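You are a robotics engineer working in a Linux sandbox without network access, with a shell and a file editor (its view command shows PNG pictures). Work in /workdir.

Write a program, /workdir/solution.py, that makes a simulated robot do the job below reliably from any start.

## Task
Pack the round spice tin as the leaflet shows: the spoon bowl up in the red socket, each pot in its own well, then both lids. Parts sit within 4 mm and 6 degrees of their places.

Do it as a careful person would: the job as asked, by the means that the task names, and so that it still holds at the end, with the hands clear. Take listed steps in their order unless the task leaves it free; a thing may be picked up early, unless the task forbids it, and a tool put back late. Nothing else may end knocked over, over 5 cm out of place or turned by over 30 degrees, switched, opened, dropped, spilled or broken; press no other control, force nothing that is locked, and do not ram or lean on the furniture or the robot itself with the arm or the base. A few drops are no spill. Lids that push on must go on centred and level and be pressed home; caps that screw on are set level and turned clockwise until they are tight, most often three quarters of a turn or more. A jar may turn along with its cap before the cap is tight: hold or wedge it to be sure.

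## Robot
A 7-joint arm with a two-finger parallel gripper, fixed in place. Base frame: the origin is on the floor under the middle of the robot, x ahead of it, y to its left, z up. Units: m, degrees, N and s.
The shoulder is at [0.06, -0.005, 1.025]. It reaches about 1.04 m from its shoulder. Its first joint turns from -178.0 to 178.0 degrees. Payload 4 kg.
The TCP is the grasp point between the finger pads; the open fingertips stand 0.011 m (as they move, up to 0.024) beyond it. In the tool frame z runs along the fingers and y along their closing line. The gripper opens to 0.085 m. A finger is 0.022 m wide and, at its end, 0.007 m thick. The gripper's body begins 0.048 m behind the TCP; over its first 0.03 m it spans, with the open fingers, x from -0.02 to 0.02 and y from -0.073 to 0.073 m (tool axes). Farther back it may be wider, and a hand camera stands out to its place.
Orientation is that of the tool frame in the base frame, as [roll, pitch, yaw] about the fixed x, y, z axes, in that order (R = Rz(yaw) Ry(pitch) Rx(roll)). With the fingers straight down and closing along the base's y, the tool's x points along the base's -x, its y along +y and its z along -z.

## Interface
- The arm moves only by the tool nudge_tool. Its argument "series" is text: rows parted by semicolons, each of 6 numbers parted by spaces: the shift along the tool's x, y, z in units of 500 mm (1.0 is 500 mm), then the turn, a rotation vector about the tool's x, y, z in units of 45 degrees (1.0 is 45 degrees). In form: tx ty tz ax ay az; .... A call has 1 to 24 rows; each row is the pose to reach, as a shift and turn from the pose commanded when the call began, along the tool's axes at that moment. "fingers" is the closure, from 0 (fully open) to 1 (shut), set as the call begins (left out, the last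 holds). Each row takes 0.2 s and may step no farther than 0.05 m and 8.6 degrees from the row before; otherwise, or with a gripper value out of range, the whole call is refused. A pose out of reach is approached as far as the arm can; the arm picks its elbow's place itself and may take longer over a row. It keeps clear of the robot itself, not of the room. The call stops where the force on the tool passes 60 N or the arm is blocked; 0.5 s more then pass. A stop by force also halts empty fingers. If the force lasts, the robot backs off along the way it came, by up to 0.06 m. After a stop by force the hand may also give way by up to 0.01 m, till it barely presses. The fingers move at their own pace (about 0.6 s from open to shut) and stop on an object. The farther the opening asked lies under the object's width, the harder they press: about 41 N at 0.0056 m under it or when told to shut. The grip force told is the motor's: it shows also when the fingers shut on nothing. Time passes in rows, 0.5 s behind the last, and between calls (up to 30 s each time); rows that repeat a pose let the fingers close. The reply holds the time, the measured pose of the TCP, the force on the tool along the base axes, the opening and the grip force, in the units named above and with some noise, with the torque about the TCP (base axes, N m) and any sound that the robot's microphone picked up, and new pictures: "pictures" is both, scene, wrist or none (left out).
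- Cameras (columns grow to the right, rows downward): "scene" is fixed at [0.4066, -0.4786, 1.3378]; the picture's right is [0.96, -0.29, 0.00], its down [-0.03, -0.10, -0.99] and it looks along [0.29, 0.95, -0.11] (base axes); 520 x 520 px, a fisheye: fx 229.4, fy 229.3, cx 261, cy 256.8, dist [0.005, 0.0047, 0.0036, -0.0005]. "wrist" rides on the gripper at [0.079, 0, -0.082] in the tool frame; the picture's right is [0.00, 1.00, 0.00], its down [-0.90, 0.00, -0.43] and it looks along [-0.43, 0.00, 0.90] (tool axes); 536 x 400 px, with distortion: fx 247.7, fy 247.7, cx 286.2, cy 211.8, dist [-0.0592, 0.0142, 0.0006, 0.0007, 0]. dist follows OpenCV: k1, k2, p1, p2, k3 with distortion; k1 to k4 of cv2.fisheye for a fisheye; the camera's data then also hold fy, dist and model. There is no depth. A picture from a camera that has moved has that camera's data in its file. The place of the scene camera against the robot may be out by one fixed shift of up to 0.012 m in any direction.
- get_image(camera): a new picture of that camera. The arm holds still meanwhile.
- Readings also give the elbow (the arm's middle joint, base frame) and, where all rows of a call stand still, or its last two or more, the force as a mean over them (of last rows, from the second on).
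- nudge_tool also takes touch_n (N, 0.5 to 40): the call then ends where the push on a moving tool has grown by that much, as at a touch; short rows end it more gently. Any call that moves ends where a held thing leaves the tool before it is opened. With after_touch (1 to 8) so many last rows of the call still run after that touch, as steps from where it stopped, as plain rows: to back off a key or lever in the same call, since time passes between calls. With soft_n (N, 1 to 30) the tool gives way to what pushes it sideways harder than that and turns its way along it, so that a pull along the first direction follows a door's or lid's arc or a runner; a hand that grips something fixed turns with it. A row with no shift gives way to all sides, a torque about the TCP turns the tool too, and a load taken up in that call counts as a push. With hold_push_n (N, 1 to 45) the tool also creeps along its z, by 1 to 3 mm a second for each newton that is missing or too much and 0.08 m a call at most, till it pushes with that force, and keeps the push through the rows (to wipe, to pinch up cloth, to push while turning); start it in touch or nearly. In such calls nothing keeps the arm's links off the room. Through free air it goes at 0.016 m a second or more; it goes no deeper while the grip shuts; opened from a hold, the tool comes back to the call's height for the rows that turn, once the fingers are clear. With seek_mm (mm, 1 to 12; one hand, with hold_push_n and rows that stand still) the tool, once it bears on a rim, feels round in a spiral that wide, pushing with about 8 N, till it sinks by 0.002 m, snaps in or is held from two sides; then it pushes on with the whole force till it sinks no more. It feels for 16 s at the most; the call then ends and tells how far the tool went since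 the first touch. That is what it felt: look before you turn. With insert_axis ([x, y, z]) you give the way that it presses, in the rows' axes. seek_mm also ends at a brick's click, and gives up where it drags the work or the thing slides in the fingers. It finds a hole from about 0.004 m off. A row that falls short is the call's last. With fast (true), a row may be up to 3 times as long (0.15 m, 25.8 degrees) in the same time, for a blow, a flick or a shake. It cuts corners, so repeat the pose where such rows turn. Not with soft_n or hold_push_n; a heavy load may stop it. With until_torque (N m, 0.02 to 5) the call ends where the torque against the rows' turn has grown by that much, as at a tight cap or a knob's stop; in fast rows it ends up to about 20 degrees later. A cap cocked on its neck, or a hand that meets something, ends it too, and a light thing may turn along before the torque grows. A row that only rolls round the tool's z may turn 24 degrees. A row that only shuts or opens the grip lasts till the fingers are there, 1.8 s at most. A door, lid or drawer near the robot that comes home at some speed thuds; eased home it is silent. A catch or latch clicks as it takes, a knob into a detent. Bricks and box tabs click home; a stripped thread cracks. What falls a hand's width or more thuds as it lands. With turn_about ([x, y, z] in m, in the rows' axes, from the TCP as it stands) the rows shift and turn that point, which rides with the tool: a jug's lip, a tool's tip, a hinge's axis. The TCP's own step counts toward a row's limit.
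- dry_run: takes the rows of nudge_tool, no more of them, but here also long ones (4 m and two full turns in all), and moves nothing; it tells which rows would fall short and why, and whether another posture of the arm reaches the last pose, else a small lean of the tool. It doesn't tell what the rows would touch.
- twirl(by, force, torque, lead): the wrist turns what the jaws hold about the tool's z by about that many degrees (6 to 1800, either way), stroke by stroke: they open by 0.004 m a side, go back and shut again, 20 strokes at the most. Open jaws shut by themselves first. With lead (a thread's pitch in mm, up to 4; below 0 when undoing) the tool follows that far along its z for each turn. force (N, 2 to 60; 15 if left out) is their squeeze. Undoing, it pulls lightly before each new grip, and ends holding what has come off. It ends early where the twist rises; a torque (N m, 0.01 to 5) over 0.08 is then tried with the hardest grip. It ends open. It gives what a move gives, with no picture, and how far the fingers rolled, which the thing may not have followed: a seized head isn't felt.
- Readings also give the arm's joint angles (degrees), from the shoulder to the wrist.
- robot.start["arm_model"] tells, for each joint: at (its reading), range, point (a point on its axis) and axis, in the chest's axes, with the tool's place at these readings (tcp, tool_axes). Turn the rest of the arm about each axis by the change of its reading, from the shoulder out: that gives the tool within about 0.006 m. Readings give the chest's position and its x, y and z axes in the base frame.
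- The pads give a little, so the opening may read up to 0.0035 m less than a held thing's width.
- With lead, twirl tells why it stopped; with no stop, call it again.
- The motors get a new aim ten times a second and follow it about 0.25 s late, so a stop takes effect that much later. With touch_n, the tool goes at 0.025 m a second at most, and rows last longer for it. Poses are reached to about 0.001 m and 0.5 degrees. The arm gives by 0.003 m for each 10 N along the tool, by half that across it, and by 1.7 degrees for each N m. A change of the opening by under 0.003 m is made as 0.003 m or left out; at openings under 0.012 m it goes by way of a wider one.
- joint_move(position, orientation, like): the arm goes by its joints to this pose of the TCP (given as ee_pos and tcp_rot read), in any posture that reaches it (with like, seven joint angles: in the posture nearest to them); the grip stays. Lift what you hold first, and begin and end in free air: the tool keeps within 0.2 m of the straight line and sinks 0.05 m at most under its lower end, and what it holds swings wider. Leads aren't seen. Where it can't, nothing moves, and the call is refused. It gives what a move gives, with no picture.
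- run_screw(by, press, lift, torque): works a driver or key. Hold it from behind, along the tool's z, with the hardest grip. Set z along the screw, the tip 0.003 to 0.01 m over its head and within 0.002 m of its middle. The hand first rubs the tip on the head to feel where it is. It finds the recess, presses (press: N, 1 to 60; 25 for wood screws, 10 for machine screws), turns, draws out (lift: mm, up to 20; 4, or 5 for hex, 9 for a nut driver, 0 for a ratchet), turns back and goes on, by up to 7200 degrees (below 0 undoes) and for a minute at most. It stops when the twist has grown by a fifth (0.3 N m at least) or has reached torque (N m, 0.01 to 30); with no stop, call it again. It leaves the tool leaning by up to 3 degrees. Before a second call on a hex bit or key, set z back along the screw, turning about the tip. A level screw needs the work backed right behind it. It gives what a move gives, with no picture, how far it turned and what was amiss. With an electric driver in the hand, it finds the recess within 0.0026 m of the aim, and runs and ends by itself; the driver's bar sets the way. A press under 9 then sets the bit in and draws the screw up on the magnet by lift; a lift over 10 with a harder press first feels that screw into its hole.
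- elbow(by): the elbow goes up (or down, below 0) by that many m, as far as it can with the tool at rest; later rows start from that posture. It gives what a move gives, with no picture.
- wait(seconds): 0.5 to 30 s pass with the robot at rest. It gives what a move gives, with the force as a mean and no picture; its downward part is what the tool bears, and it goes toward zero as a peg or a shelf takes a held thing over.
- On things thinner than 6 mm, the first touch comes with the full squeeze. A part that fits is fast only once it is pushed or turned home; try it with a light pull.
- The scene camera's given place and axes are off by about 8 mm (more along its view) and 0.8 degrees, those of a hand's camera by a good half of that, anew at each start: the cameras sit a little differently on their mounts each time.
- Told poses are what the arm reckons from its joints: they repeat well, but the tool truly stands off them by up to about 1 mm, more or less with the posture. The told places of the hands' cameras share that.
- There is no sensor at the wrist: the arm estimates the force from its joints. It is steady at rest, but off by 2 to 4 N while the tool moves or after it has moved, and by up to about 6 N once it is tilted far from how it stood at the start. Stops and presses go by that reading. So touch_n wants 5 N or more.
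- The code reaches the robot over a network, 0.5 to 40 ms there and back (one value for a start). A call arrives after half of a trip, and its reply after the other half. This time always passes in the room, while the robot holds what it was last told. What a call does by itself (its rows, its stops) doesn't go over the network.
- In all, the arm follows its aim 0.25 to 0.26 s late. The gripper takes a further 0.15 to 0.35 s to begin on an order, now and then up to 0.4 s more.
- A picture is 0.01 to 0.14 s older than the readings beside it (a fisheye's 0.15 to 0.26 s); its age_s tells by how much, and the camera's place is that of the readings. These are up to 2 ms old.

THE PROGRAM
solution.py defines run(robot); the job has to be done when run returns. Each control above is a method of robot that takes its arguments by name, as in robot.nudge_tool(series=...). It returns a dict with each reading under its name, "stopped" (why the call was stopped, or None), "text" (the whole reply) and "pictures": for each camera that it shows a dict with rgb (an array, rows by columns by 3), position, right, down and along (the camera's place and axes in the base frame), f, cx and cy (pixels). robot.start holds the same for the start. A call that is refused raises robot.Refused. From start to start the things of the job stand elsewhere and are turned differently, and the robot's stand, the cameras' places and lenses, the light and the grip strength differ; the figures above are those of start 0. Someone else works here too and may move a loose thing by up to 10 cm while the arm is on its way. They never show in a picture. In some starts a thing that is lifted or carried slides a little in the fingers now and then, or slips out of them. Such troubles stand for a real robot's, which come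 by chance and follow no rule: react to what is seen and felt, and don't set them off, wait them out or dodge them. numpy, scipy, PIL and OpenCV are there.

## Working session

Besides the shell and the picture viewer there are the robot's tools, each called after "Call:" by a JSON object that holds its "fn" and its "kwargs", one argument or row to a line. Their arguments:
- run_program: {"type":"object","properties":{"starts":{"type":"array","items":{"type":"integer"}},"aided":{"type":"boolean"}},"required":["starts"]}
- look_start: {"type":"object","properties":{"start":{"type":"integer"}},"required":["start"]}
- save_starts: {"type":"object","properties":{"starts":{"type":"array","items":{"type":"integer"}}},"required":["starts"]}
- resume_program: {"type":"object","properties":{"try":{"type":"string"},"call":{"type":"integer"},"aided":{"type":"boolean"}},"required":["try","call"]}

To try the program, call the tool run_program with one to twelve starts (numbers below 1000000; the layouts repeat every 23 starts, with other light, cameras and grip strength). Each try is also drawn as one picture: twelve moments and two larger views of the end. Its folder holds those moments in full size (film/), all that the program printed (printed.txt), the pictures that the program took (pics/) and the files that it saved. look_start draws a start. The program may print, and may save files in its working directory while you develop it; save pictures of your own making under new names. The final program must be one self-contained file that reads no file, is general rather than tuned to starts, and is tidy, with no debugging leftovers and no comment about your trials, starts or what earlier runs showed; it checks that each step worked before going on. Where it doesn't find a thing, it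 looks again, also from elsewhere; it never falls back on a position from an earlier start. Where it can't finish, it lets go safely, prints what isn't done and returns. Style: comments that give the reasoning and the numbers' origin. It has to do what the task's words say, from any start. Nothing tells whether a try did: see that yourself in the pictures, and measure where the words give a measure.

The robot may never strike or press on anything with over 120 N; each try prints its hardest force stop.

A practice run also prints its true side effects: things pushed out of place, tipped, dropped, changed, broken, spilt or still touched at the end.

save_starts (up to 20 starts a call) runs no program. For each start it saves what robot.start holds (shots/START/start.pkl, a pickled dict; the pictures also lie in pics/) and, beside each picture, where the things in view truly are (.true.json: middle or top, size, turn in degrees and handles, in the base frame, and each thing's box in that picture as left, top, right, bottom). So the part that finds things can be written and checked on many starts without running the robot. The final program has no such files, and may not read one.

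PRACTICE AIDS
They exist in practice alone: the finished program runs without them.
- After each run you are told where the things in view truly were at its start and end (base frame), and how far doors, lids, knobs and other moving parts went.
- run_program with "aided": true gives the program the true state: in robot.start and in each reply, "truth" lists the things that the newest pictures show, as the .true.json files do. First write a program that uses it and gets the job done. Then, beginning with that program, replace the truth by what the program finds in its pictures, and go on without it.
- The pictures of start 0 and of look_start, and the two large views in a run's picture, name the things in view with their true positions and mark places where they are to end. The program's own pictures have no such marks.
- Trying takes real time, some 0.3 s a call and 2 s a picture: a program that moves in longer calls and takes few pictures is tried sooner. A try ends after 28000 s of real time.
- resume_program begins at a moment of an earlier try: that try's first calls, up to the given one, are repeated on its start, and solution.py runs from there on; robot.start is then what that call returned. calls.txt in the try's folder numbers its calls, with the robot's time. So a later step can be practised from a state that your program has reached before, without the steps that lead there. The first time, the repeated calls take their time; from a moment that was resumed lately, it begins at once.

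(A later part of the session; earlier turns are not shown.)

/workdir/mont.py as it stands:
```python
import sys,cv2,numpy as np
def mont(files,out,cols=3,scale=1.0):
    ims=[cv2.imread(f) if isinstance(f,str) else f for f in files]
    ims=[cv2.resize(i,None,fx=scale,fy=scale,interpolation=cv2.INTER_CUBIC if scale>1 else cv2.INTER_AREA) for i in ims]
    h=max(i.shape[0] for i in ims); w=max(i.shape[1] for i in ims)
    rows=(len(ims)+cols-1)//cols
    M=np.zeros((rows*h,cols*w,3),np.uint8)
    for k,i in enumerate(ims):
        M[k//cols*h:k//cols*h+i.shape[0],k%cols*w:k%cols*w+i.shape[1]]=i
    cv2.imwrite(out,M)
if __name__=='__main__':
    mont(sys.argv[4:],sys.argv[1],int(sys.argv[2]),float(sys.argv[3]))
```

View /workdir/v/a.png

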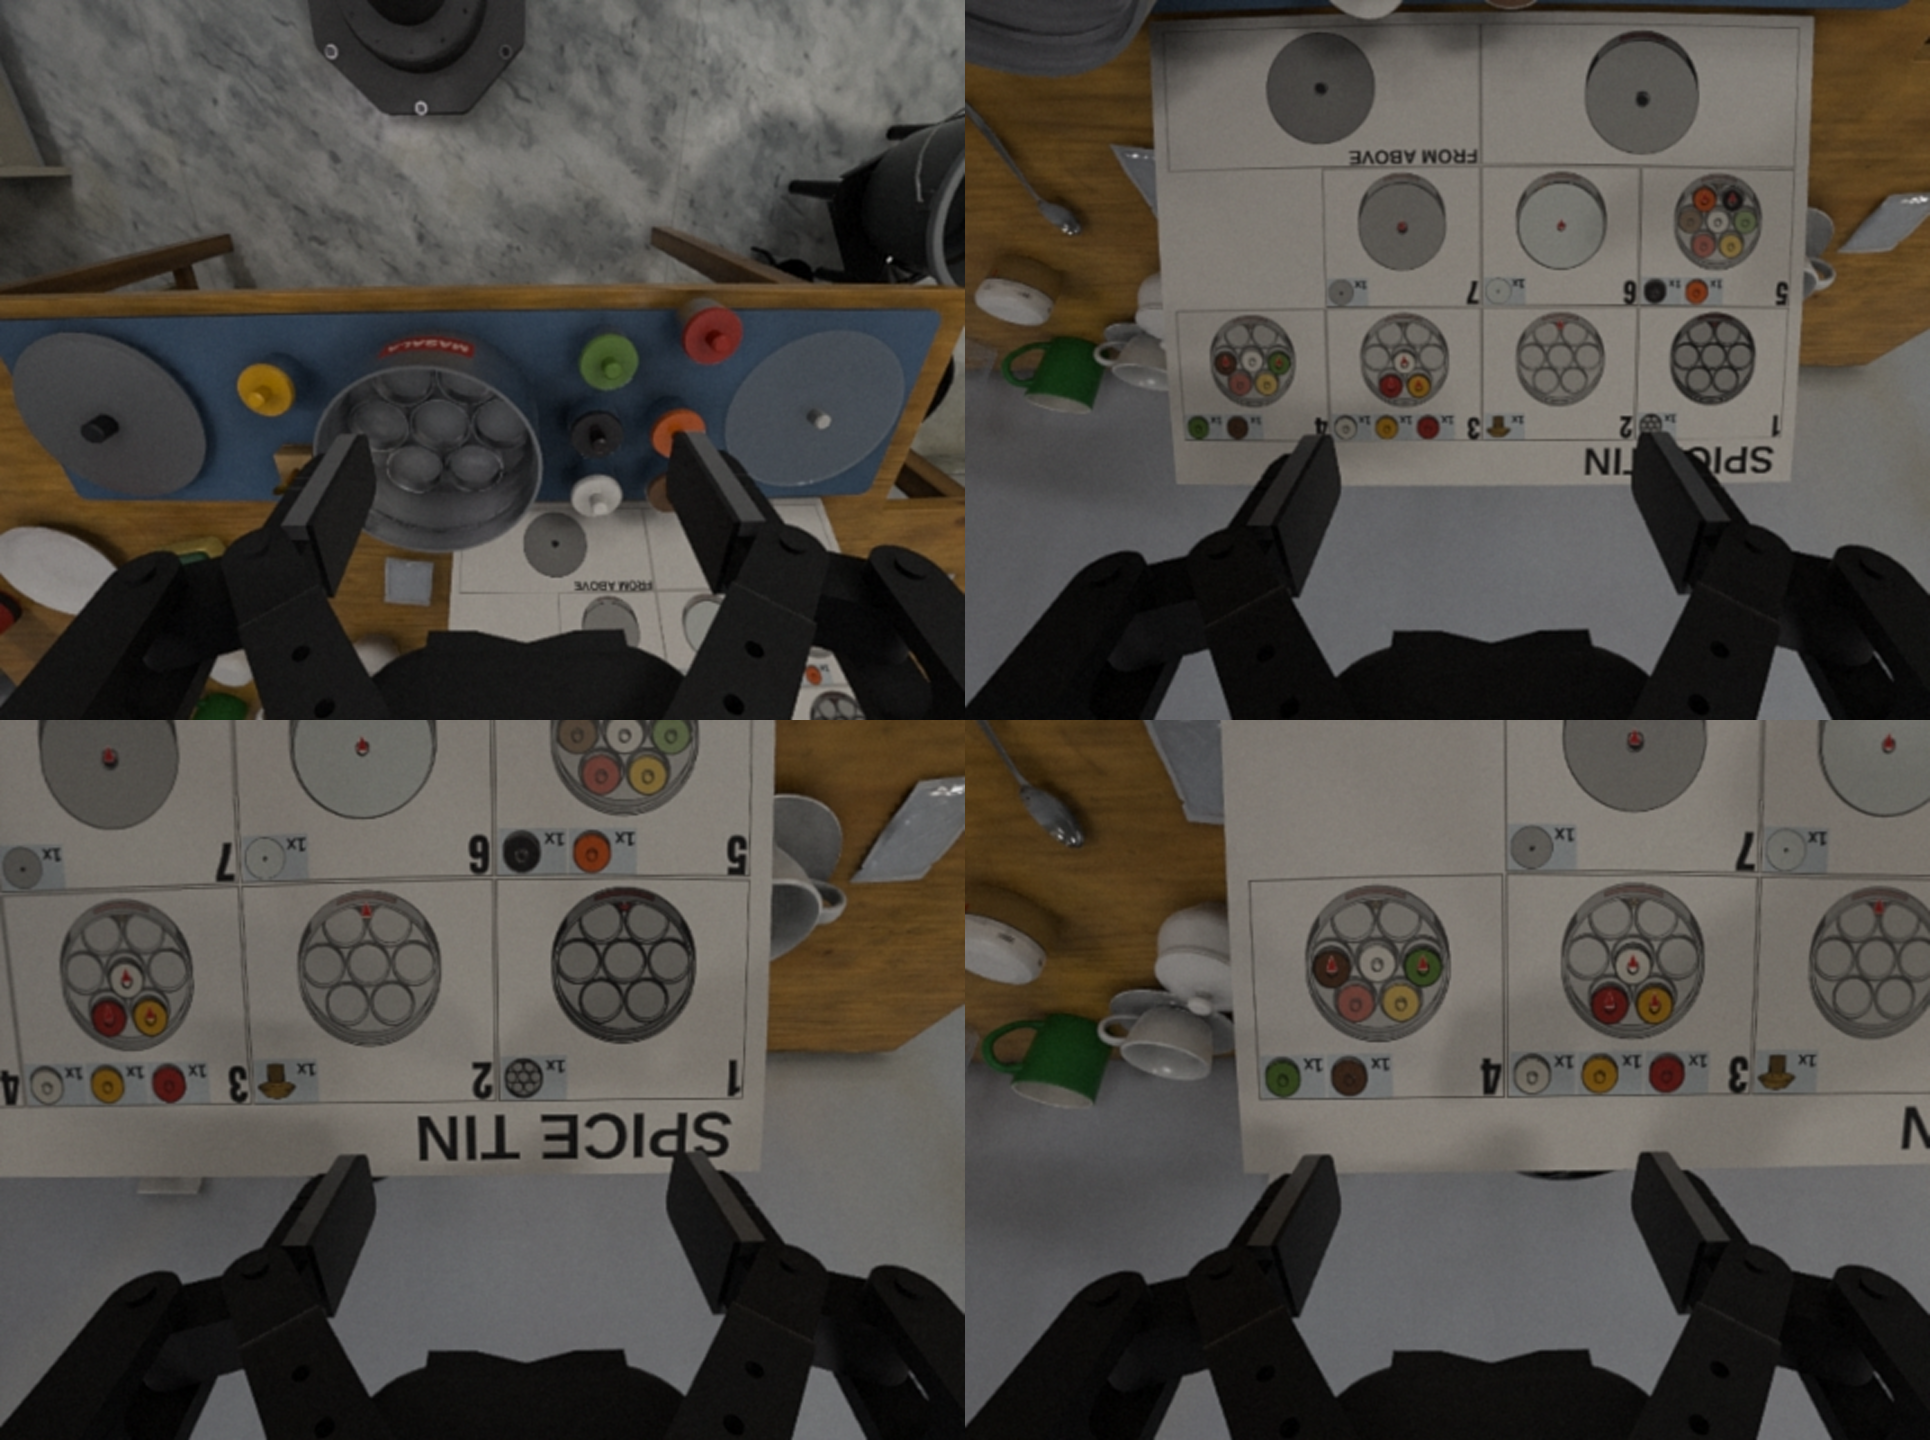

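View /workdir/v/b.png

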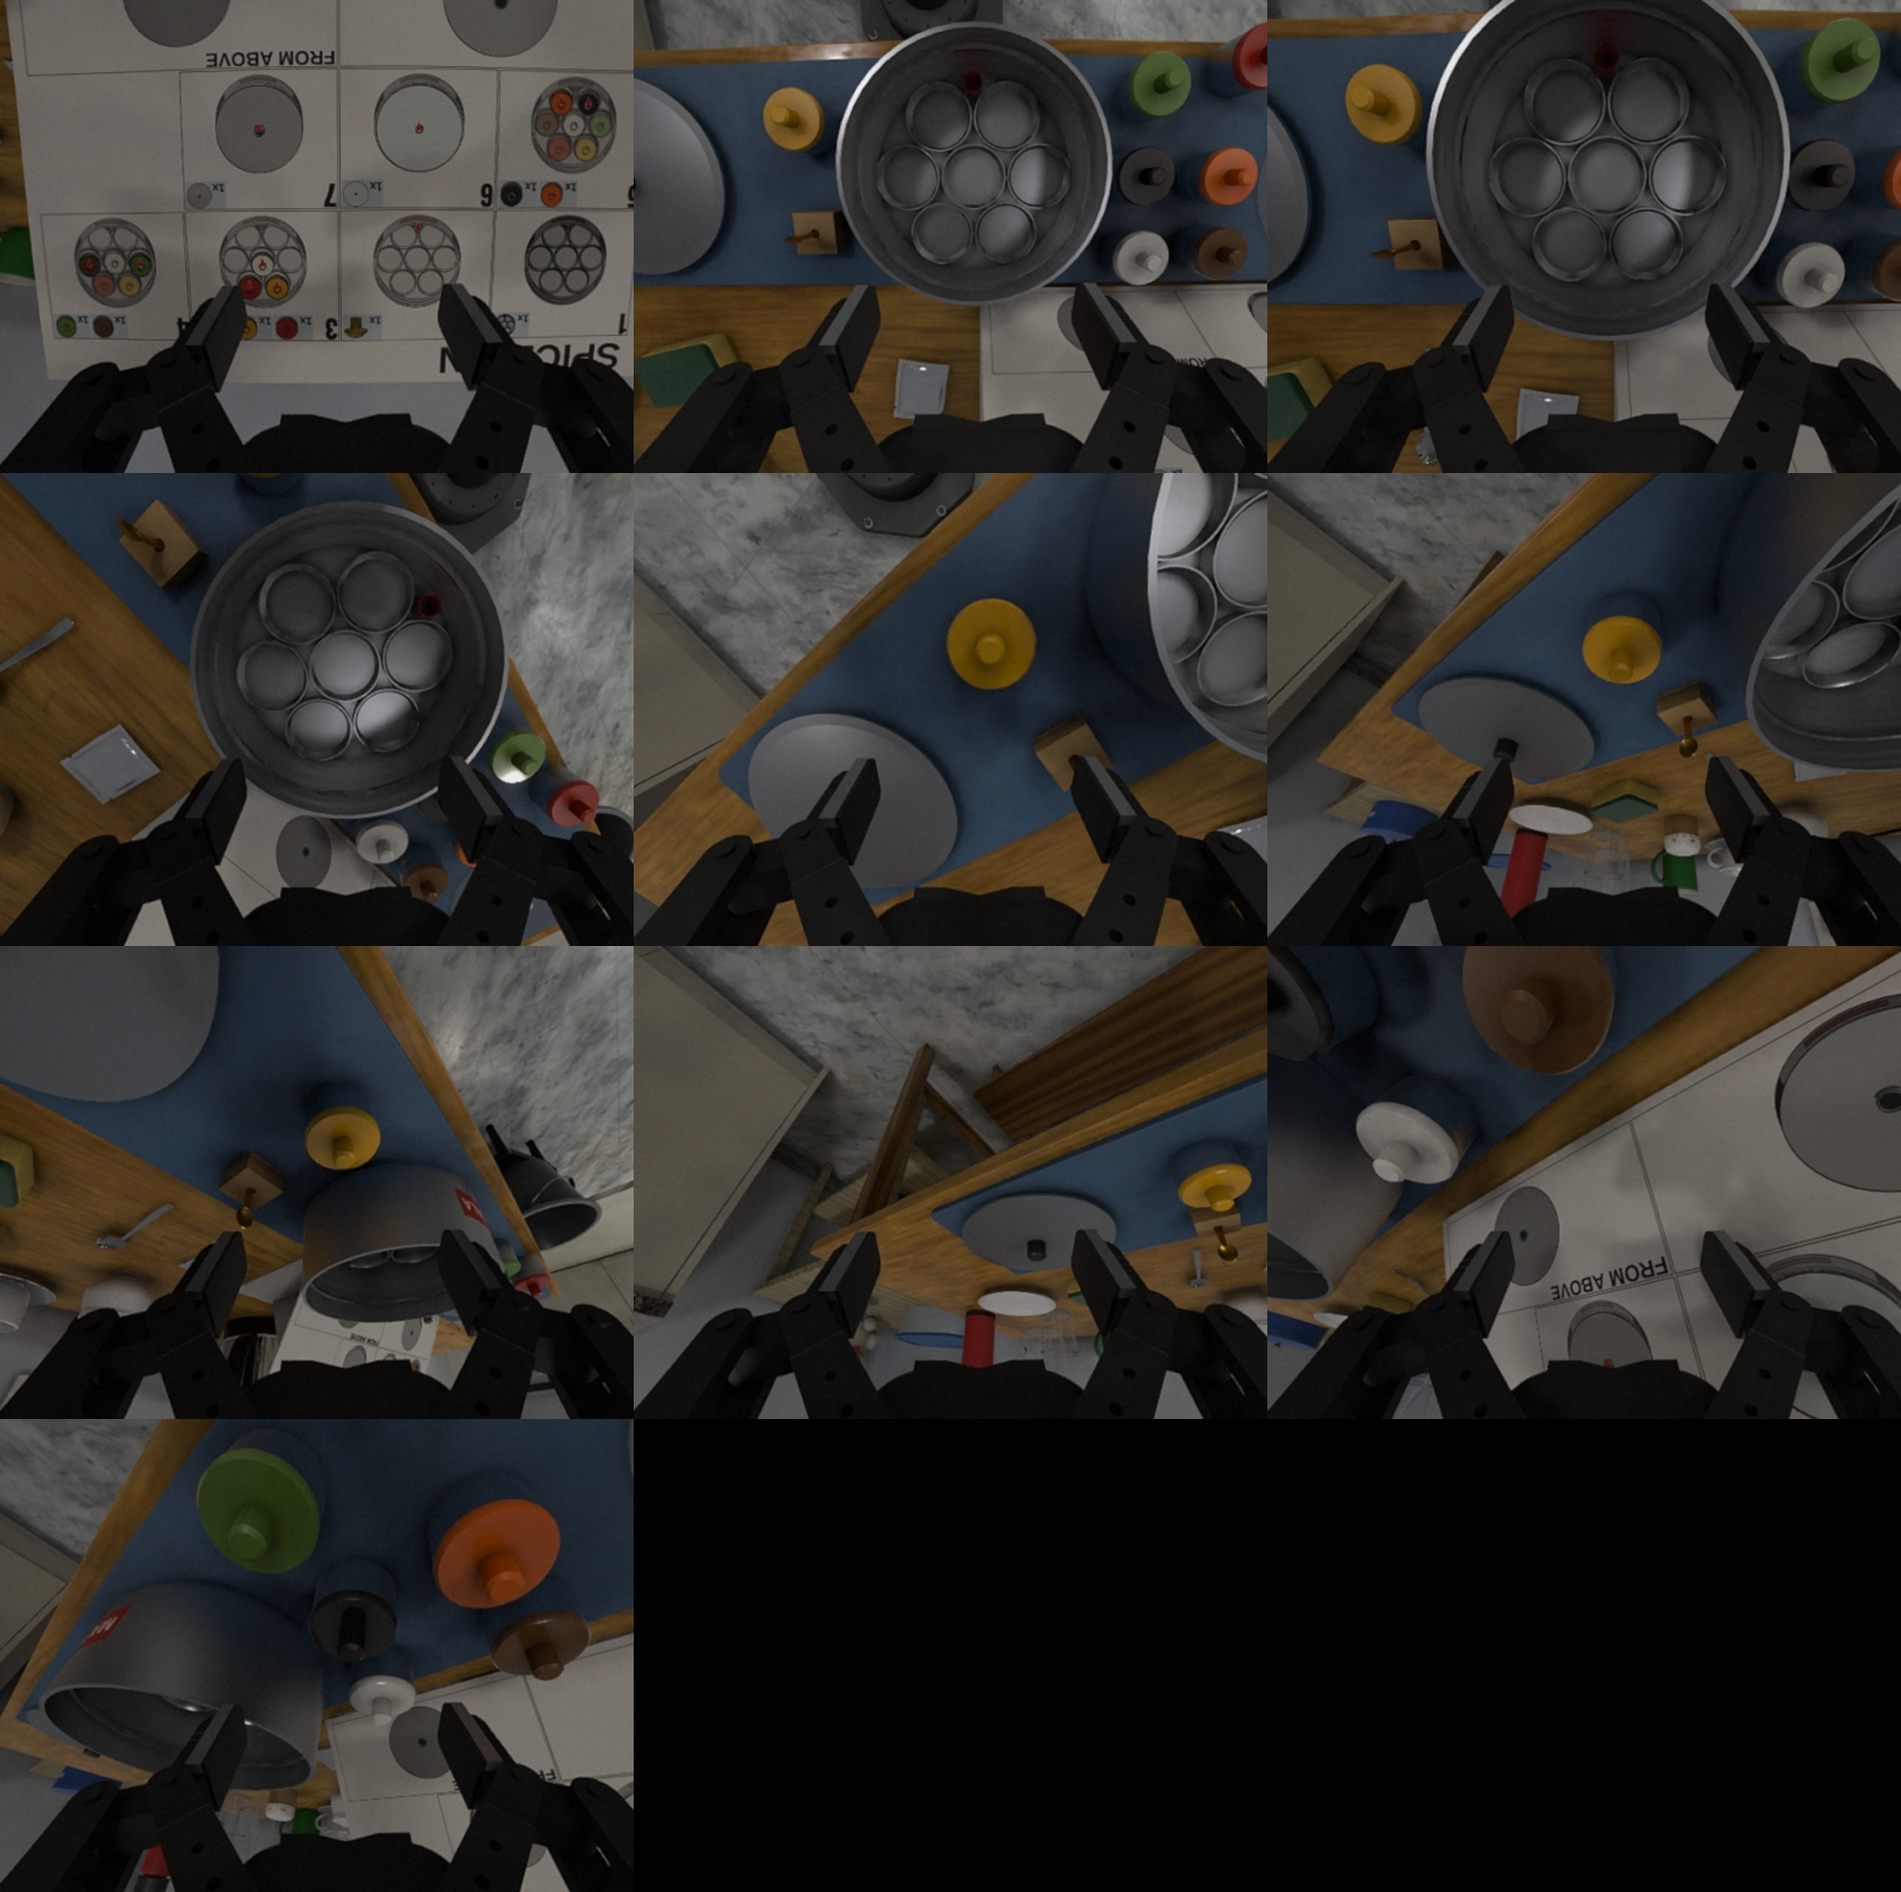

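```bash
cd /workdir; python3 - <<'E'
import cv2,numpy as np
from mont import mont
def g(n,box,s=4,gain=1.7):
    i=cv2.imread(f'runs/005_start0/pics/{n}_wrist.png'); i=i[box[1]:box[3],box[0]:box[2]]
    return cv2.resize(np.clip(i*gain,0,255).astype(np.uint8)[::-1,::-1],None,fx=s,fy=s,interpolation=cv2.INTER_CUBIC)
mont([g('004',(0,0,440,250)),g('007',(100,0,536,250))],'v/a.png',1,1)
mont([g('015',(130,0,450,290),3,2.2)[::-1,::-1],g('023',(270,150,430,270),6,2.2),g('026',(150,140,310,260),6,2.2),g('037',(140,0,510,290),2.5,2)],'v/b.png',2,1)
E
```

```text
(no output)
```

View /workdir/v/a.png

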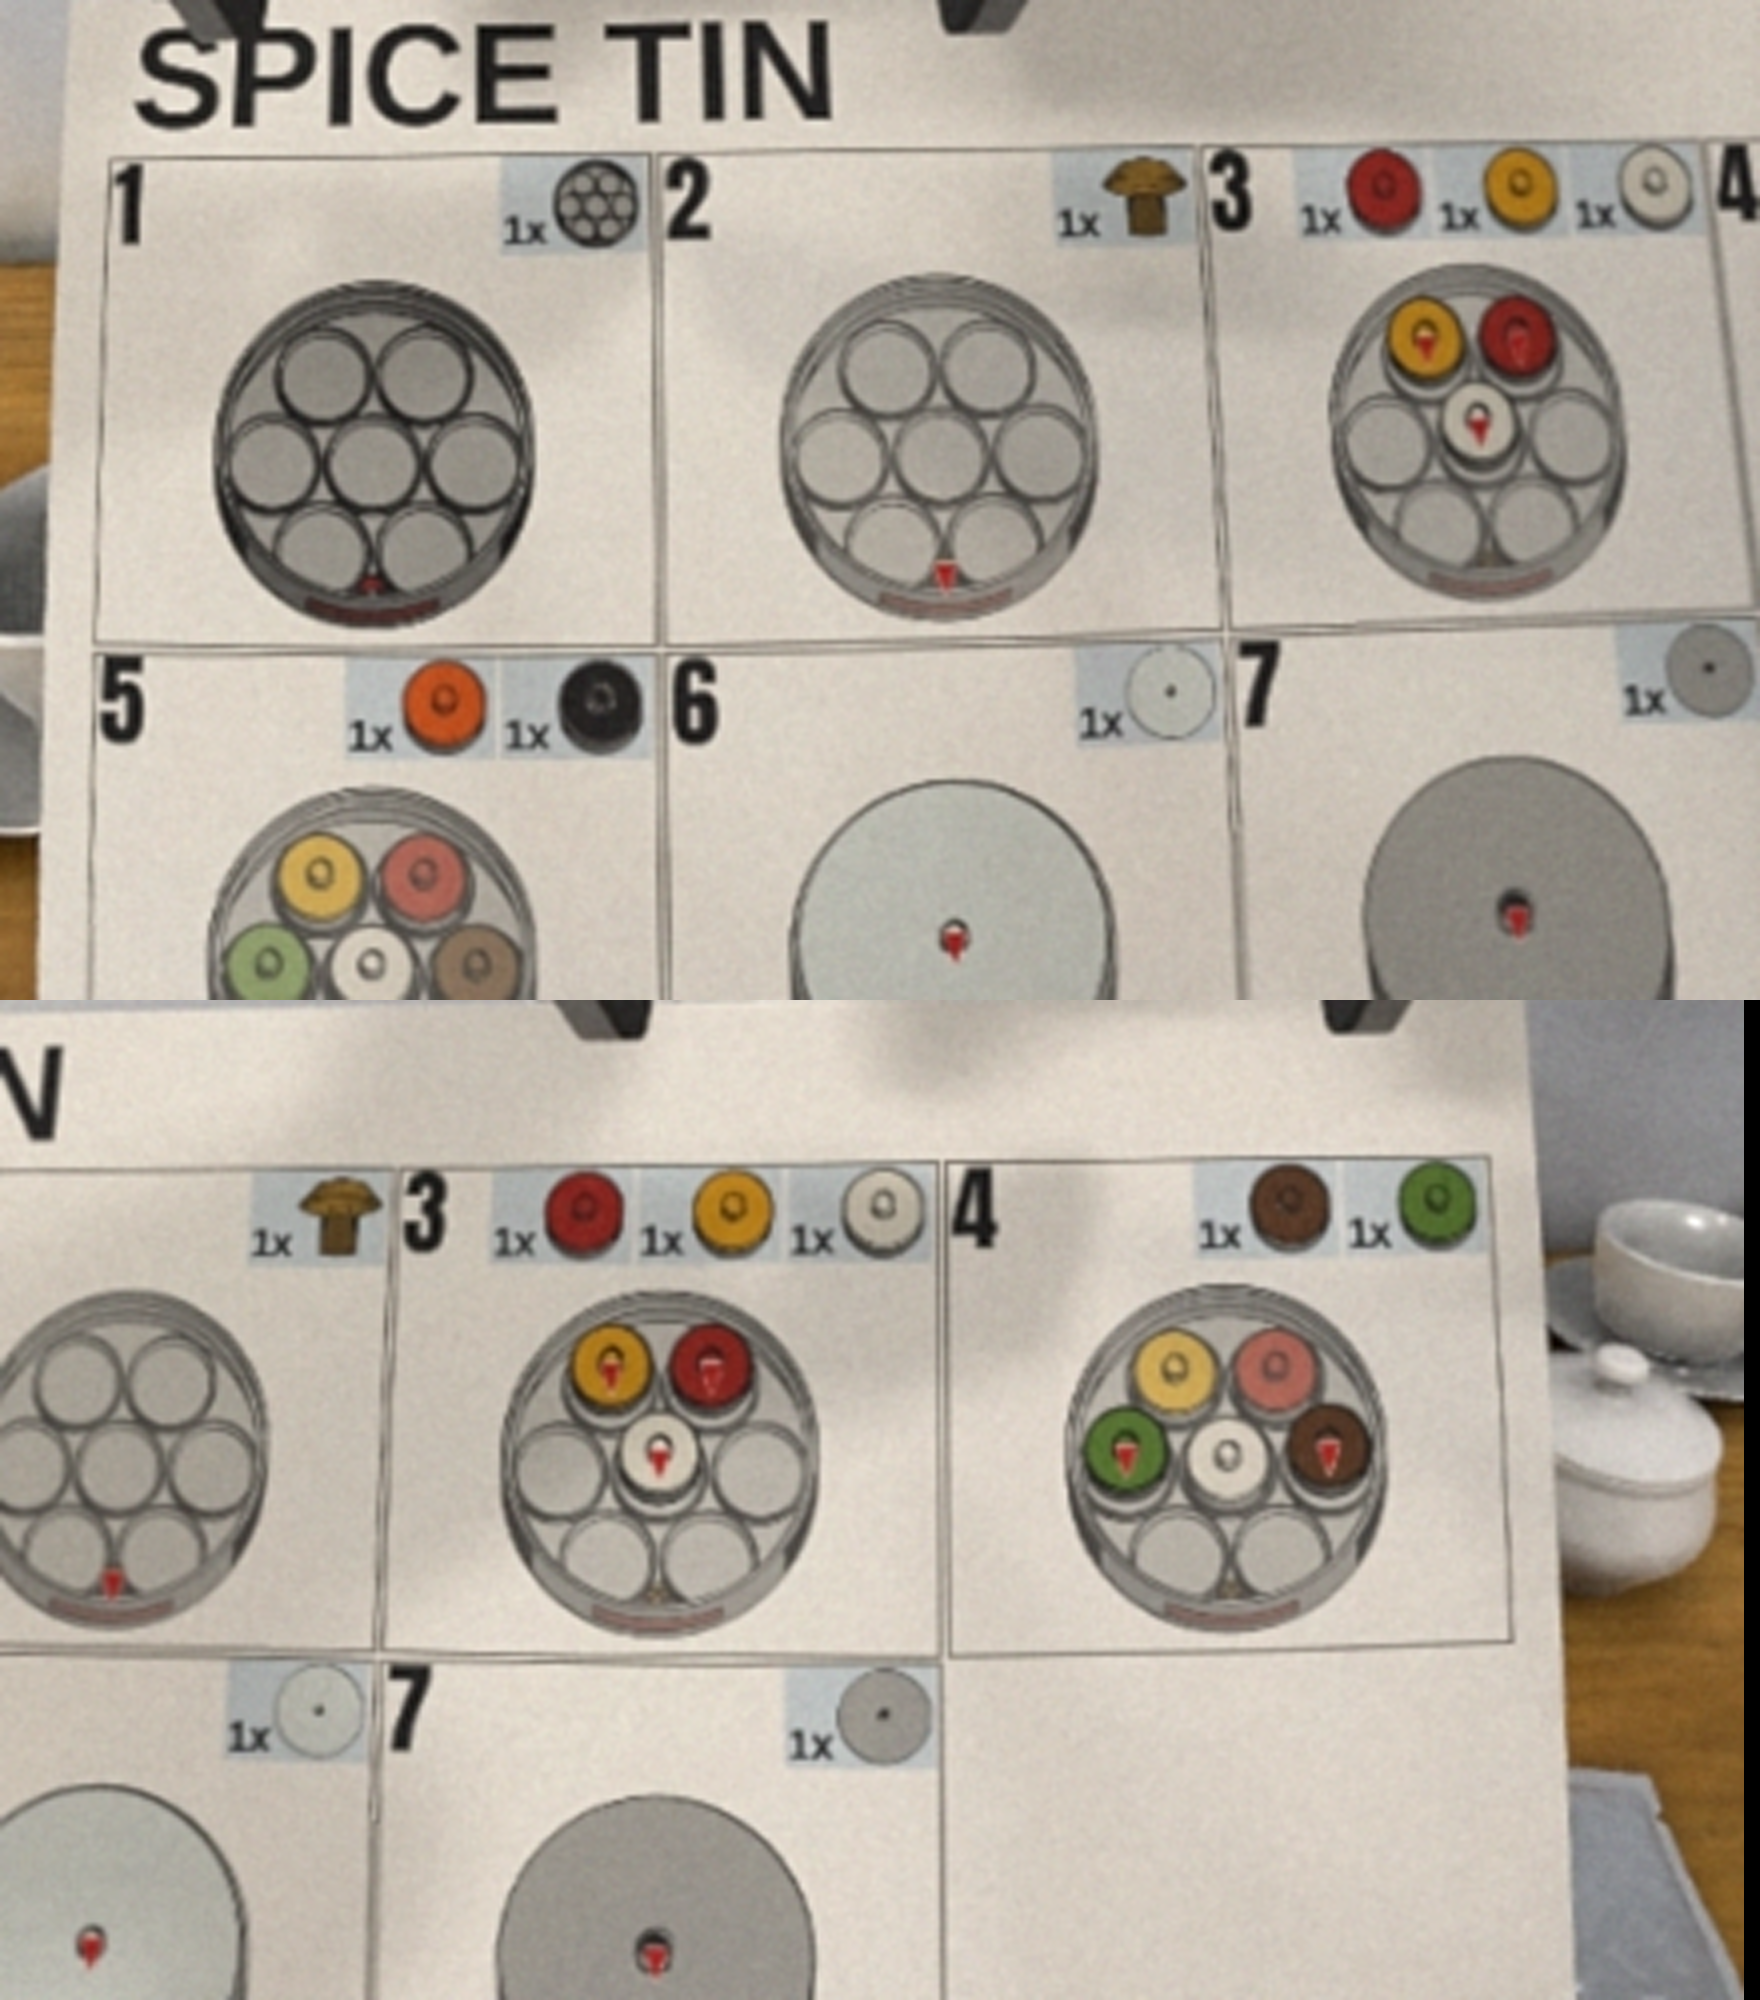

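View /workdir/v/b.png

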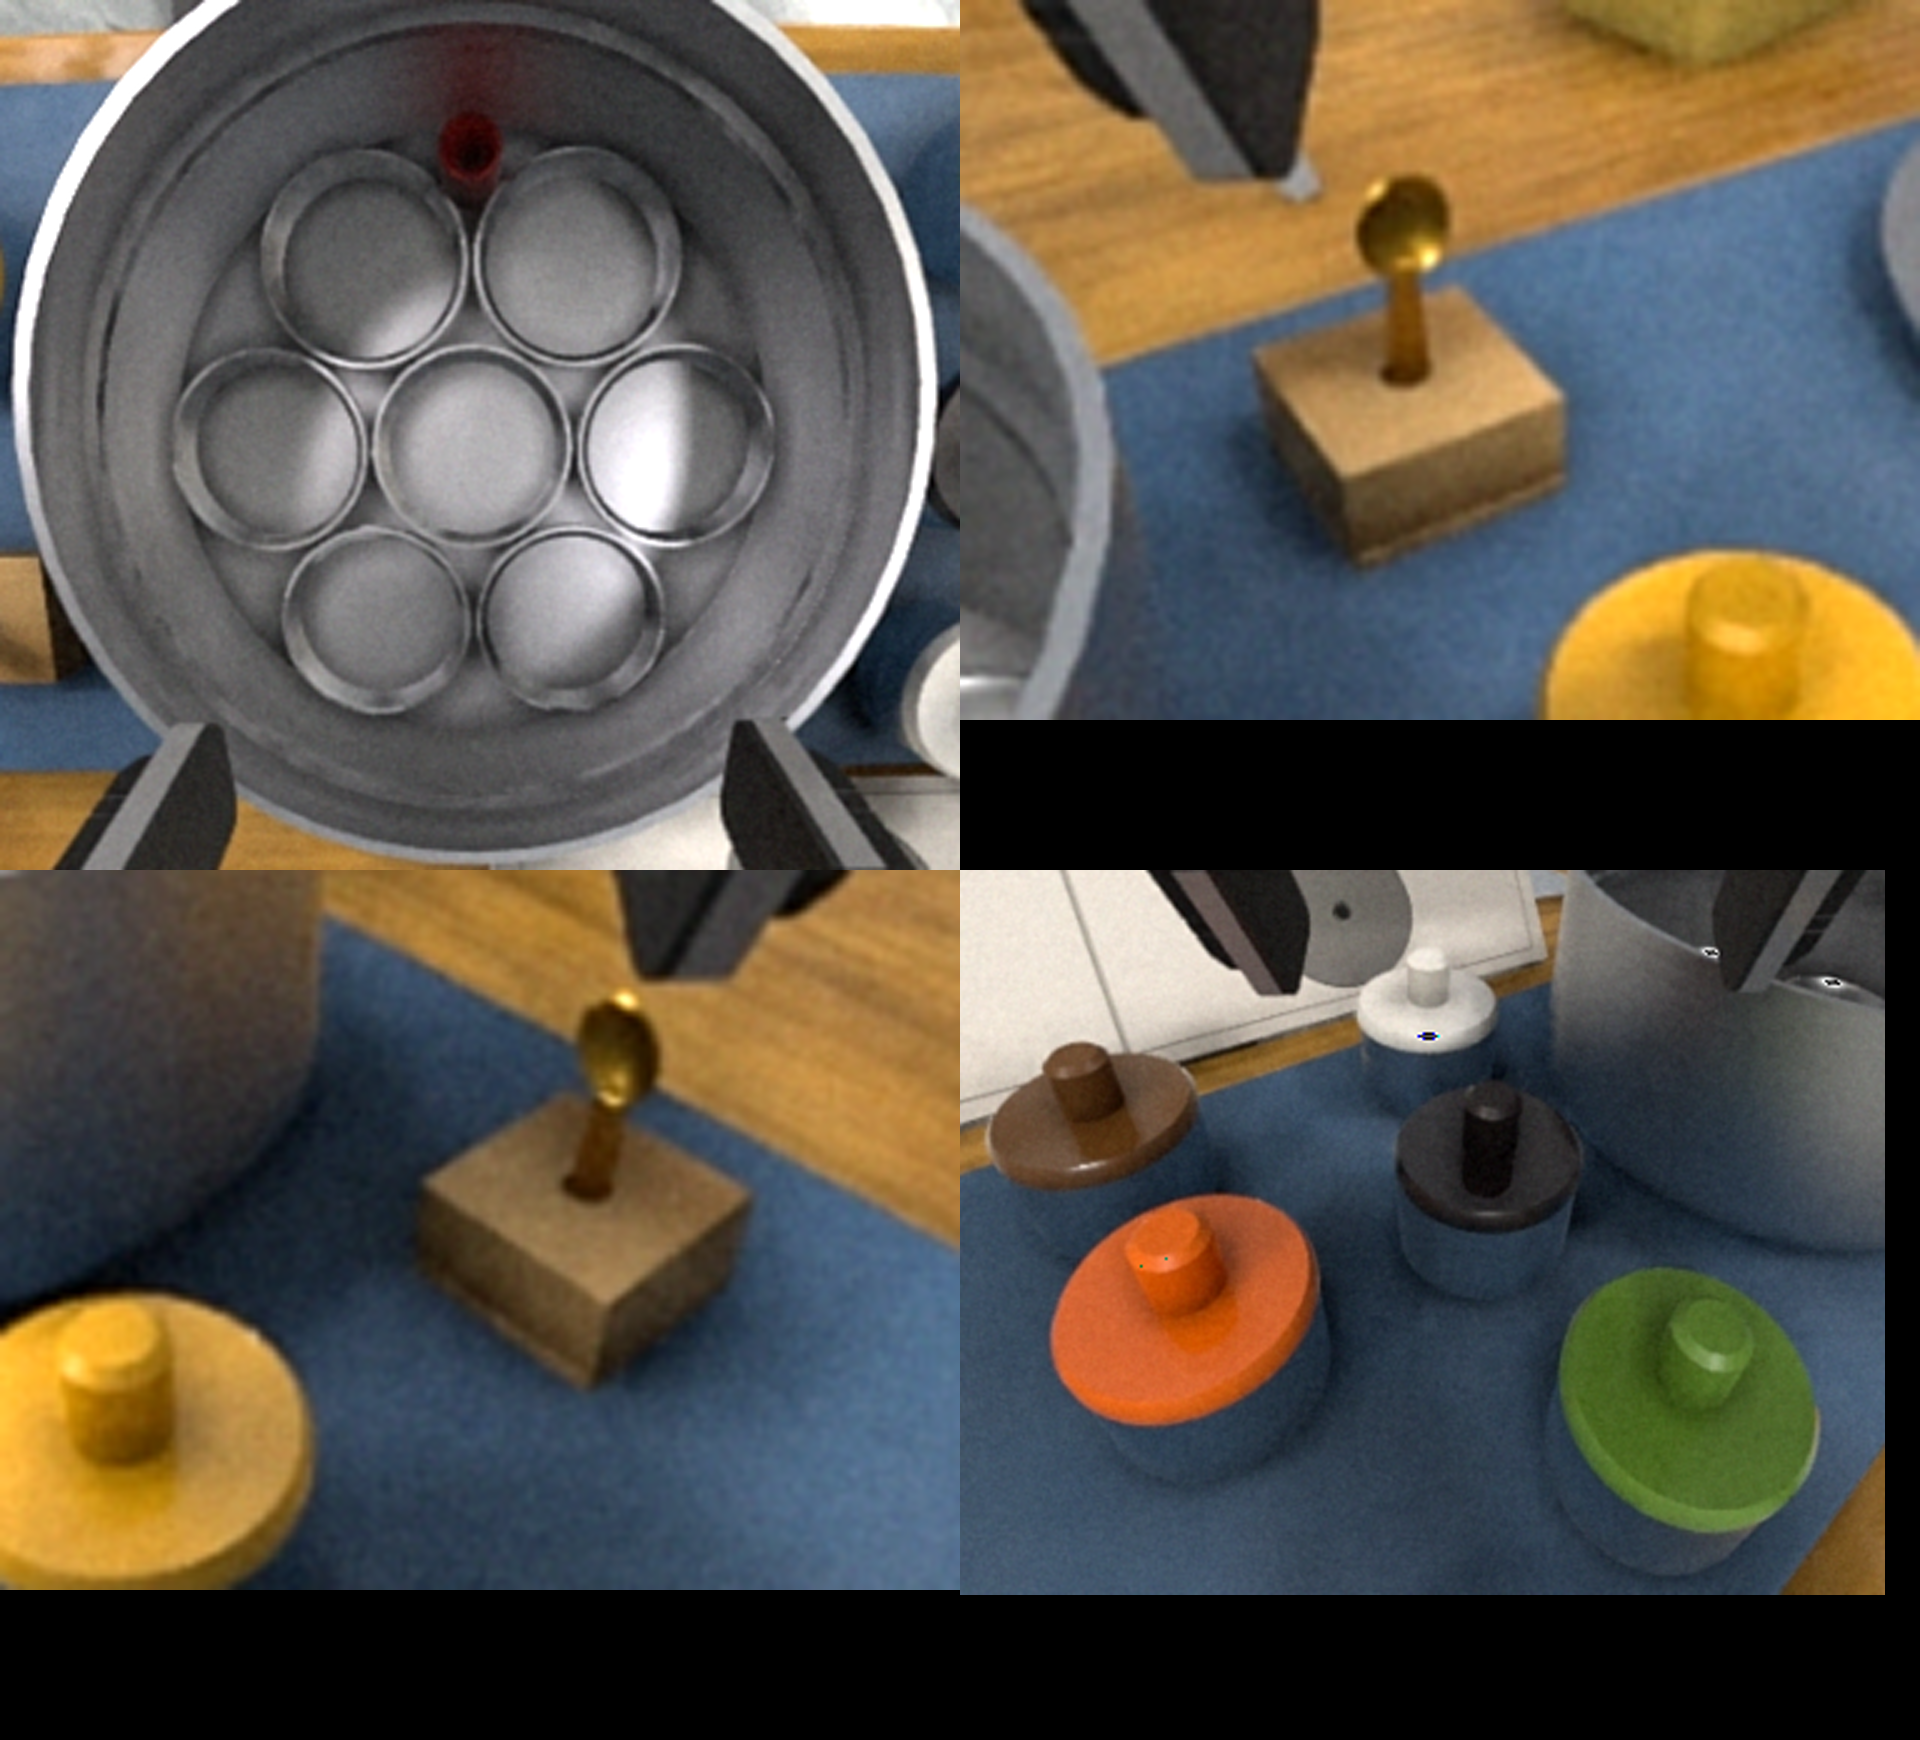

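```bash
cd /workdir; python3 - <<'E'
import pickle
for i in range(26):
    d=pickle.load(open(f'shots/{i}/start.pkl','rb'))
    print(i,d['ee_pos'],d['joint angles'],d['elbow'],d['pictures']['scene']['position'],d['pictures']['scene']['f'])
L=pickle.load(open('runs/005_start0/log.pkl','rb'))
print(L[6][1]['text']);print(L[6][1]['gtext']); print(L[6][1].keys())
E
cat > base.py <<'E'
import numpy as np, cv2, pickle
from scipy.spatial.transform import Rotation as Rot
SH=np.array([0.06,-0.005,1.025])
def rot(az=0.,lean=0.):
    """camera on the side az; fingers point toward az by lean"""
    return Rot.from_euler('z',az,degrees=True).as_matrix()@Rot.from_euler('y',-lean,degrees=True).as_matrix()@np.diag([1.,-1,-1])
def azim(p): return np.degrees(np.arctan2(p[1]-SH[1],p[0]-SH[0]))
def reach(p,R): return np.linalg.norm(p-0.3095*R[:,2]-SH)
class Arm:
    def __init__(s,robot):
        s.r=robot; s.last=robot.start; s.sync(); s.log=[]
    def sync(s):
        s.p=np.array(s.last['ee_pos']); s.R=Rot.from_euler('xyz',s.last['tcp_rot'],degrees=True).as_matrix()
    def go(s,p,R=None,step=0.045,hold=1,**kw):
        p=np.array(p,float); R=s.R if R is None else R
        while True:
            d=s.R.T@(p-s.p); w=Rot.from_matrix(s.R.T@R).as_rotvec(degrees=True)
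            n=max(1,int(np.ceil(np.linalg.norm(d)/step)),int(np.ceil(np.linalg.norm(w)/8.3)))
            m=min(n,24-hold)
            rows=[np.r_[d*k/n/0.5,w*k/n/45] for k in range(1,m+1)]
            rows+=[rows[-1]]*hold
            k2=dict(kw)
            if m<n: k2.pop('pictures',None)
            s.last=s.r.nudge_tool(series=';'.join(' '.join('%.5f'%v for v in r) for r in rows),**k2)
            if s.last['stopped']: s.sync(); print('stopped',s.last['stopped']); return s.last
            s.p=s.p+s.R@d*m/n; s.R=s.R@Rot.from_rotvec(w*m/n,degrees=True).as_matrix()
            e=np.linalg.norm(s.p-s.last['ee_pos']); ea=np.degrees(Rot.from_matrix(s.R.T@Rot.from_euler('xyz',s.last['tcp_rot'],degrees=True).as_matrix()).magnitude())
            if e>0.004 or ea>1.5:
                print('off',e,ea,s.last['text']); s.sync(); return s.last
            if m==n: return s.last
    def home(s,p,R):
        s.last=s.r.joint_move(position=list(map(float,p)),orientation=list(map(float,Rot.from_matrix(R).as_euler('xyz',degrees=True))),like=[azim(p),20,0,80,0,55,0]); s.sync()
    def shot(s,name,p=None,R=None,**kw):
        r=s.go(s.p if p is None else p,R,hold=2,pictures=kw.pop('pictures','wrist'),**kw)
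        s.log.append((name,r))
        print(name,r['ee_pos'],r['tcp_rot'],r['finger_gap'],r['joint angles'],'err',((s.p-r['ee_pos'])*1000).round(1),r['force'],'reach %.3f'%reach(s.p,s.R))
        pickle.dump(s.log,open('log.pkl','wb'))
        return r
CAM=np.array([0.077,0,-0.0825])
def viewpose(target,dist,az,lean,off=12):
    R=rot(az,lean); an=np.radians(25.4-off)
    v=R@np.array([-np.sin(an),0,np.cos(an)])
    return target-dist*v-R@CAM,R
E
cat base.py > solution.py; cat >> solution.py <<'E'
def run(robot):
    a=Arm(robot)
    T={}
    def upd(r):
        T.update({t['name']:np.array(t['centre']) for t in r['truth']})
    upd(robot.start)
    a.home([0.50,0.12,1.15],rot(0,25))
    print(a.last['text'])
    for y in (-0.15,0.12,0.42):
        upd(a.shot('survey',[0.50,y,1.15],rot(0,25)))
    tin=T['round spice tin']
    a.go([0.50,0.12,1.15])
    for az,lean,d in ((0,13,0.22),(0,35,0.25),(90,13,0.24),(140,-5,0.24),(70,-5,0.30),(0,-5,0.3),(-90,25,0.24),(-130,0,0.24),(-60,13,0.2)):
        a.shot('tin',*viewpose(tin+[0,0,0.0],d,az,lean))
    a.shot('tin',*viewpose(tin,0.25,0,13),fingers=0.5)
    a.shot('tin',*viewpose(tin,0.25,0,13),fingers=0.75)
    a.shot('tin',*viewpose(tin,0.25,0,13),fingers=1.0)
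    a.go(a.p+[0,0,0.03],fingers=0)
    rest=T['spoon rest']
    a.shot('spoon',*viewpose(rest+[0,0,0.02],0.2,0,13))
    a.shot('spoon',rest+[0,0,0.1],rot(0,0))
    a.shot('spoon',rest+[0,0,0.1],rot(-80,0))
    a.shot('spoon',rest+[0,0,0.1],rot(-140,0))
    a.go(rest+[0,0,0.2],rot(-10,0))
    p=T['steel tin lid']
    a.shot('steel',*viewpose(p,0.24,azim(p),15))
    a.shot('steel',p+[0,0,0.07],rot(azim(p),0))
    a.shot('steel',p+[0,0,0.07],rot(azim(p)+60,0))
    a.go(a.p+[0,0,0.15],rot(0,25))
    p=T['clear inner lid']
    a.shot('clear',*viewpose(p,0.28,azim(p),30))
    a.shot('clear',p+[0,0,0.07],rot(azim(p),25))
    a.go(a.p+[0,0,0.05])
    for c in 'red orange brown white black green'.split():
        p=T[c+' spice pot']
        a.shot(c,p+[0,0,0.1],rot(azim(p),20))
    a.go([0.5,0.2,1.1],rot(0,25))
    a.shot('leaflet',[tin[0]+0.05,T['black spice pot'][1]+0.07,1.12],rot(0,60))
E
```

```text
0 [0.4138, 0.1996, 1.0838] [-1.0, 17.4, -41.7, 83.5, 11.5, 83.5, 139.3] [0.1811, -0.009, 1.428] [ 0.4066 -0.4786  1.3378] 229.4
1 [0.3968, -0.2323, 1.1119] [-11.7, 13.6, 30.8, 80.2, -6.9, 88.0, -138.0] [0.159, -0.0271, 1.433] [ 0.4185 -0.6372  1.3417] 229.4
2 [0.3455, 0.1489, 1.1414] [15.3, 1.4, -12.3, 87.7, 0.3, 90.9, 152.4] [0.07, -0.0028, 1.4452] [0.2397 0.5018 1.3296] 229.4
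3 [0.3738, 0.0458, 1.1356] [-59.7, 25.6, -101.4, 88.2, 25.3, 96.4, 140.2] [0.1381, -0.1589, 1.407] [0.2339 0.5042 1.484 ] 229.4
4 [0.4404, -0.1316, 1.0942] [5.1, 13.0, 31.7, 84.4, -6.8, 84.6, -153.5] [0.158, 0.0021, 1.434] [ 0.4117 -0.6309  1.3403] 229.4
5 [0.3857, -0.2596, 1.1148] [-19.2, 14.5, 26.7, 78.2, -6.4, 88.9, -134.7] [0.1597, -0.041, 1.4312] [ 0.4115 -0.481   1.4978] 229.4
6 [0.4519, 0.302, 1.0512] [33.1, 26.1, -7.4, 71.8, 3.3, 82.2, 139.9] [0.218, 0.096, 1.403] [0.4189 0.6477 1.4893] 229.4
7 [0.3977, -0.2307, 1.1408] [-17.7, 13.2, 22.8, 74.7, -5.1, 93.1, -140.4] [0.1519, -0.0351, 1.434] [ 0.4108 -0.4806  1.4977] 229.4
8 [0.2096, 0.3125, 1.1193] [63.7, 4.4, -0.6, 88.4, 0.0, 87.2, 115.8] [0.0791, 0.0271, 1.4438] [0.2375 0.4983 1.3273] 229.4
9 [0.3702, 0.2309, 1.101] [18.0, 11.4, -23.2, 84.5, 4.5, 84.9, 138.8] [0.1392, 0.019, 1.438] [ 0.2371 -0.4972  1.4869] 229.4
10 [0.4595, 0.0168, 1.0968] [-42.4, 24.0, -68.1, 82.1, 22.1, 88.6, 155.5] [0.176, -0.1191, 1.412] [0.4164 0.6361 1.3347] 229.4
11 [0.4591, 0.0216, 1.0546] [-43.1, 27.2, -70.8, 88.6, 25.8, 82.7, 151.1] [0.19, -0.1351, 1.402] [0.2326 0.4856 1.4894] 229.4
12 [0.3478, 0.1437, 1.1335] [14.0, 1.4, -12.6, 89.1, 0.3, 89.6, 153.4] [0.07, -0.003, 1.4452] [0.2365 0.4916 1.3285] 229.4
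13 [0.4144, -0.1988, 1.1235] [-8.1, 13.0, 28.3, 78.5, -6.1, 90.0, -144.2] [0.1561, -0.02, 1.4339] [0.0662 0.4855 1.4954] 229.4
14 [0.3996, 0.2074, 1.1317] [19.2, 12.2, -15.7, 77.5, 3.3, 90.7, 145.4] [0.144, 0.0231, 1.4361] [0.4131 0.5009 1.4829] 229.4
15 [0.4587, -0.038, 1.0478] [49.2, 34.8, 92.2, 92.8, -34.8, 88.9, -135.6] [0.2301, 0.1781, 1.3671] [0.4154 0.6343 1.3356] 229.4
16 [0.211, 0.3118, 1.1504] [63.4, 4.4, -0.6, 82.8, 0.1, 92.8, 116.0] [0.0791, 0.0263, 1.4438] [0.4082 0.4952 1.3208] 229.4
17 [0.4491, 0.1001, 1.1008] [-27.6, 21.8, -62.1, 81.2, 19.2, 88.3, 146.6] [0.19, -0.0781, 1.4179] [0.4154 0.4866 1.3318] 229.4
18 [0.4744, 0.0512, 1.0907] [-35.4, 27.6, -68.9, 80.0, 25.6, 89.4, 148.6] [0.209, -0.118, 1.3999] [0.405  0.494  1.3201] 229.4
19 [0.4589, 0.0063, 1.0507] [55.5, 34.1, 91.8, 92.5, -34.2, 89.1, -142.7] [0.206, 0.1921, 1.37] [0.4164 0.502  1.486 ] 229.4
20 [0.4618, 0.048, 1.1188] [134.0, -32.6, 90.3, 80.7, 32.9, 97.6, 141.3] [0.2221, -0.151, 1.3828] [0.0533 0.501  1.4789] 229.4
21 [0.3766, 0.007, 1.1269] [-111.8, -28.3, -71.7, 90.0, -27.1, 98.5, -142.0] [0.1269, 0.1941, 1.392] [0.407  0.4898 1.4825] 229.4
22 [0.4551, -0.0682, 1.0685] [44.7, 33.2, 92.2, 89.7, -33.3, 91.5, -133.0] [0.236, 0.1569, 1.3729] [0.2238 0.4827 1.4864] 229.4
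23 [0.4417, 0.0585, 1.1159] [-41.5, 26.9, -80.4, 81.2, 26.5, 93.5, 144.0] [0.1908, -0.1299, 1.403] [0.4167 0.5011 1.3252] 229.4
24 [0.4579, -0.1925, 1.0508] [2.8, 21.1, 42.0, 84.2, -14.2, 80.0, -140.3] [0.215, 0.0011, 1.4161] [0.2341 0.5037 1.484 ] 229.4
25 [0.3208, 0.3237, 1.0673] [47.8, 14.7, -4.2, 85.4, 1.1, 79.9, 127.9] [0.1359, 0.0749, 1.4321] [0.4154 0.4932 1.3253] 229.4
time_s: 15.7
ee_pos: [0.5907, 0.1371, 0.9466]
tcp_rot: [177.6, -5.0, -127.0]
force: [-1.1, -0.2, -0.1]
ft_torque: [0.1, -0.24, -0.03]
finger_gap: 0.0851
finger_force: 0.1
joint angles: [-10.7, 76.6, -108.9, 63.8, 82.7, 117.4, 175.3]
elbow: [0.4579, -0.089, 1.128]
out of reach, approached as far as the arm can: row 7 (row 7: joint 6, 7 at its end (1 is at the shoulder); short by 0.003 m and 5.0 degrees)
joints allow a turn about the tool's z of: [360.0, 0.0]
chest position: [0.0001, -0.0, 1.0248]
chest axes: [[1.0, 0.0, 0.0], [0.0, 1.0, 0.0], [0.0, 0.0, 1.0]]
taken
dict_keys(['stopped', 'text', 'time_s', 'ee_pos', 'tcp_rot', 'force', 'ft_torque', 'finger_gap', 'finger_force', 'joint angles', 'elbow', 'out of reach, approached as far as the arm can', "joints allow a turn about the tool's z of", 'chest position', 'chest axes', 'truth', 'pictures', 'gtext'])
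```

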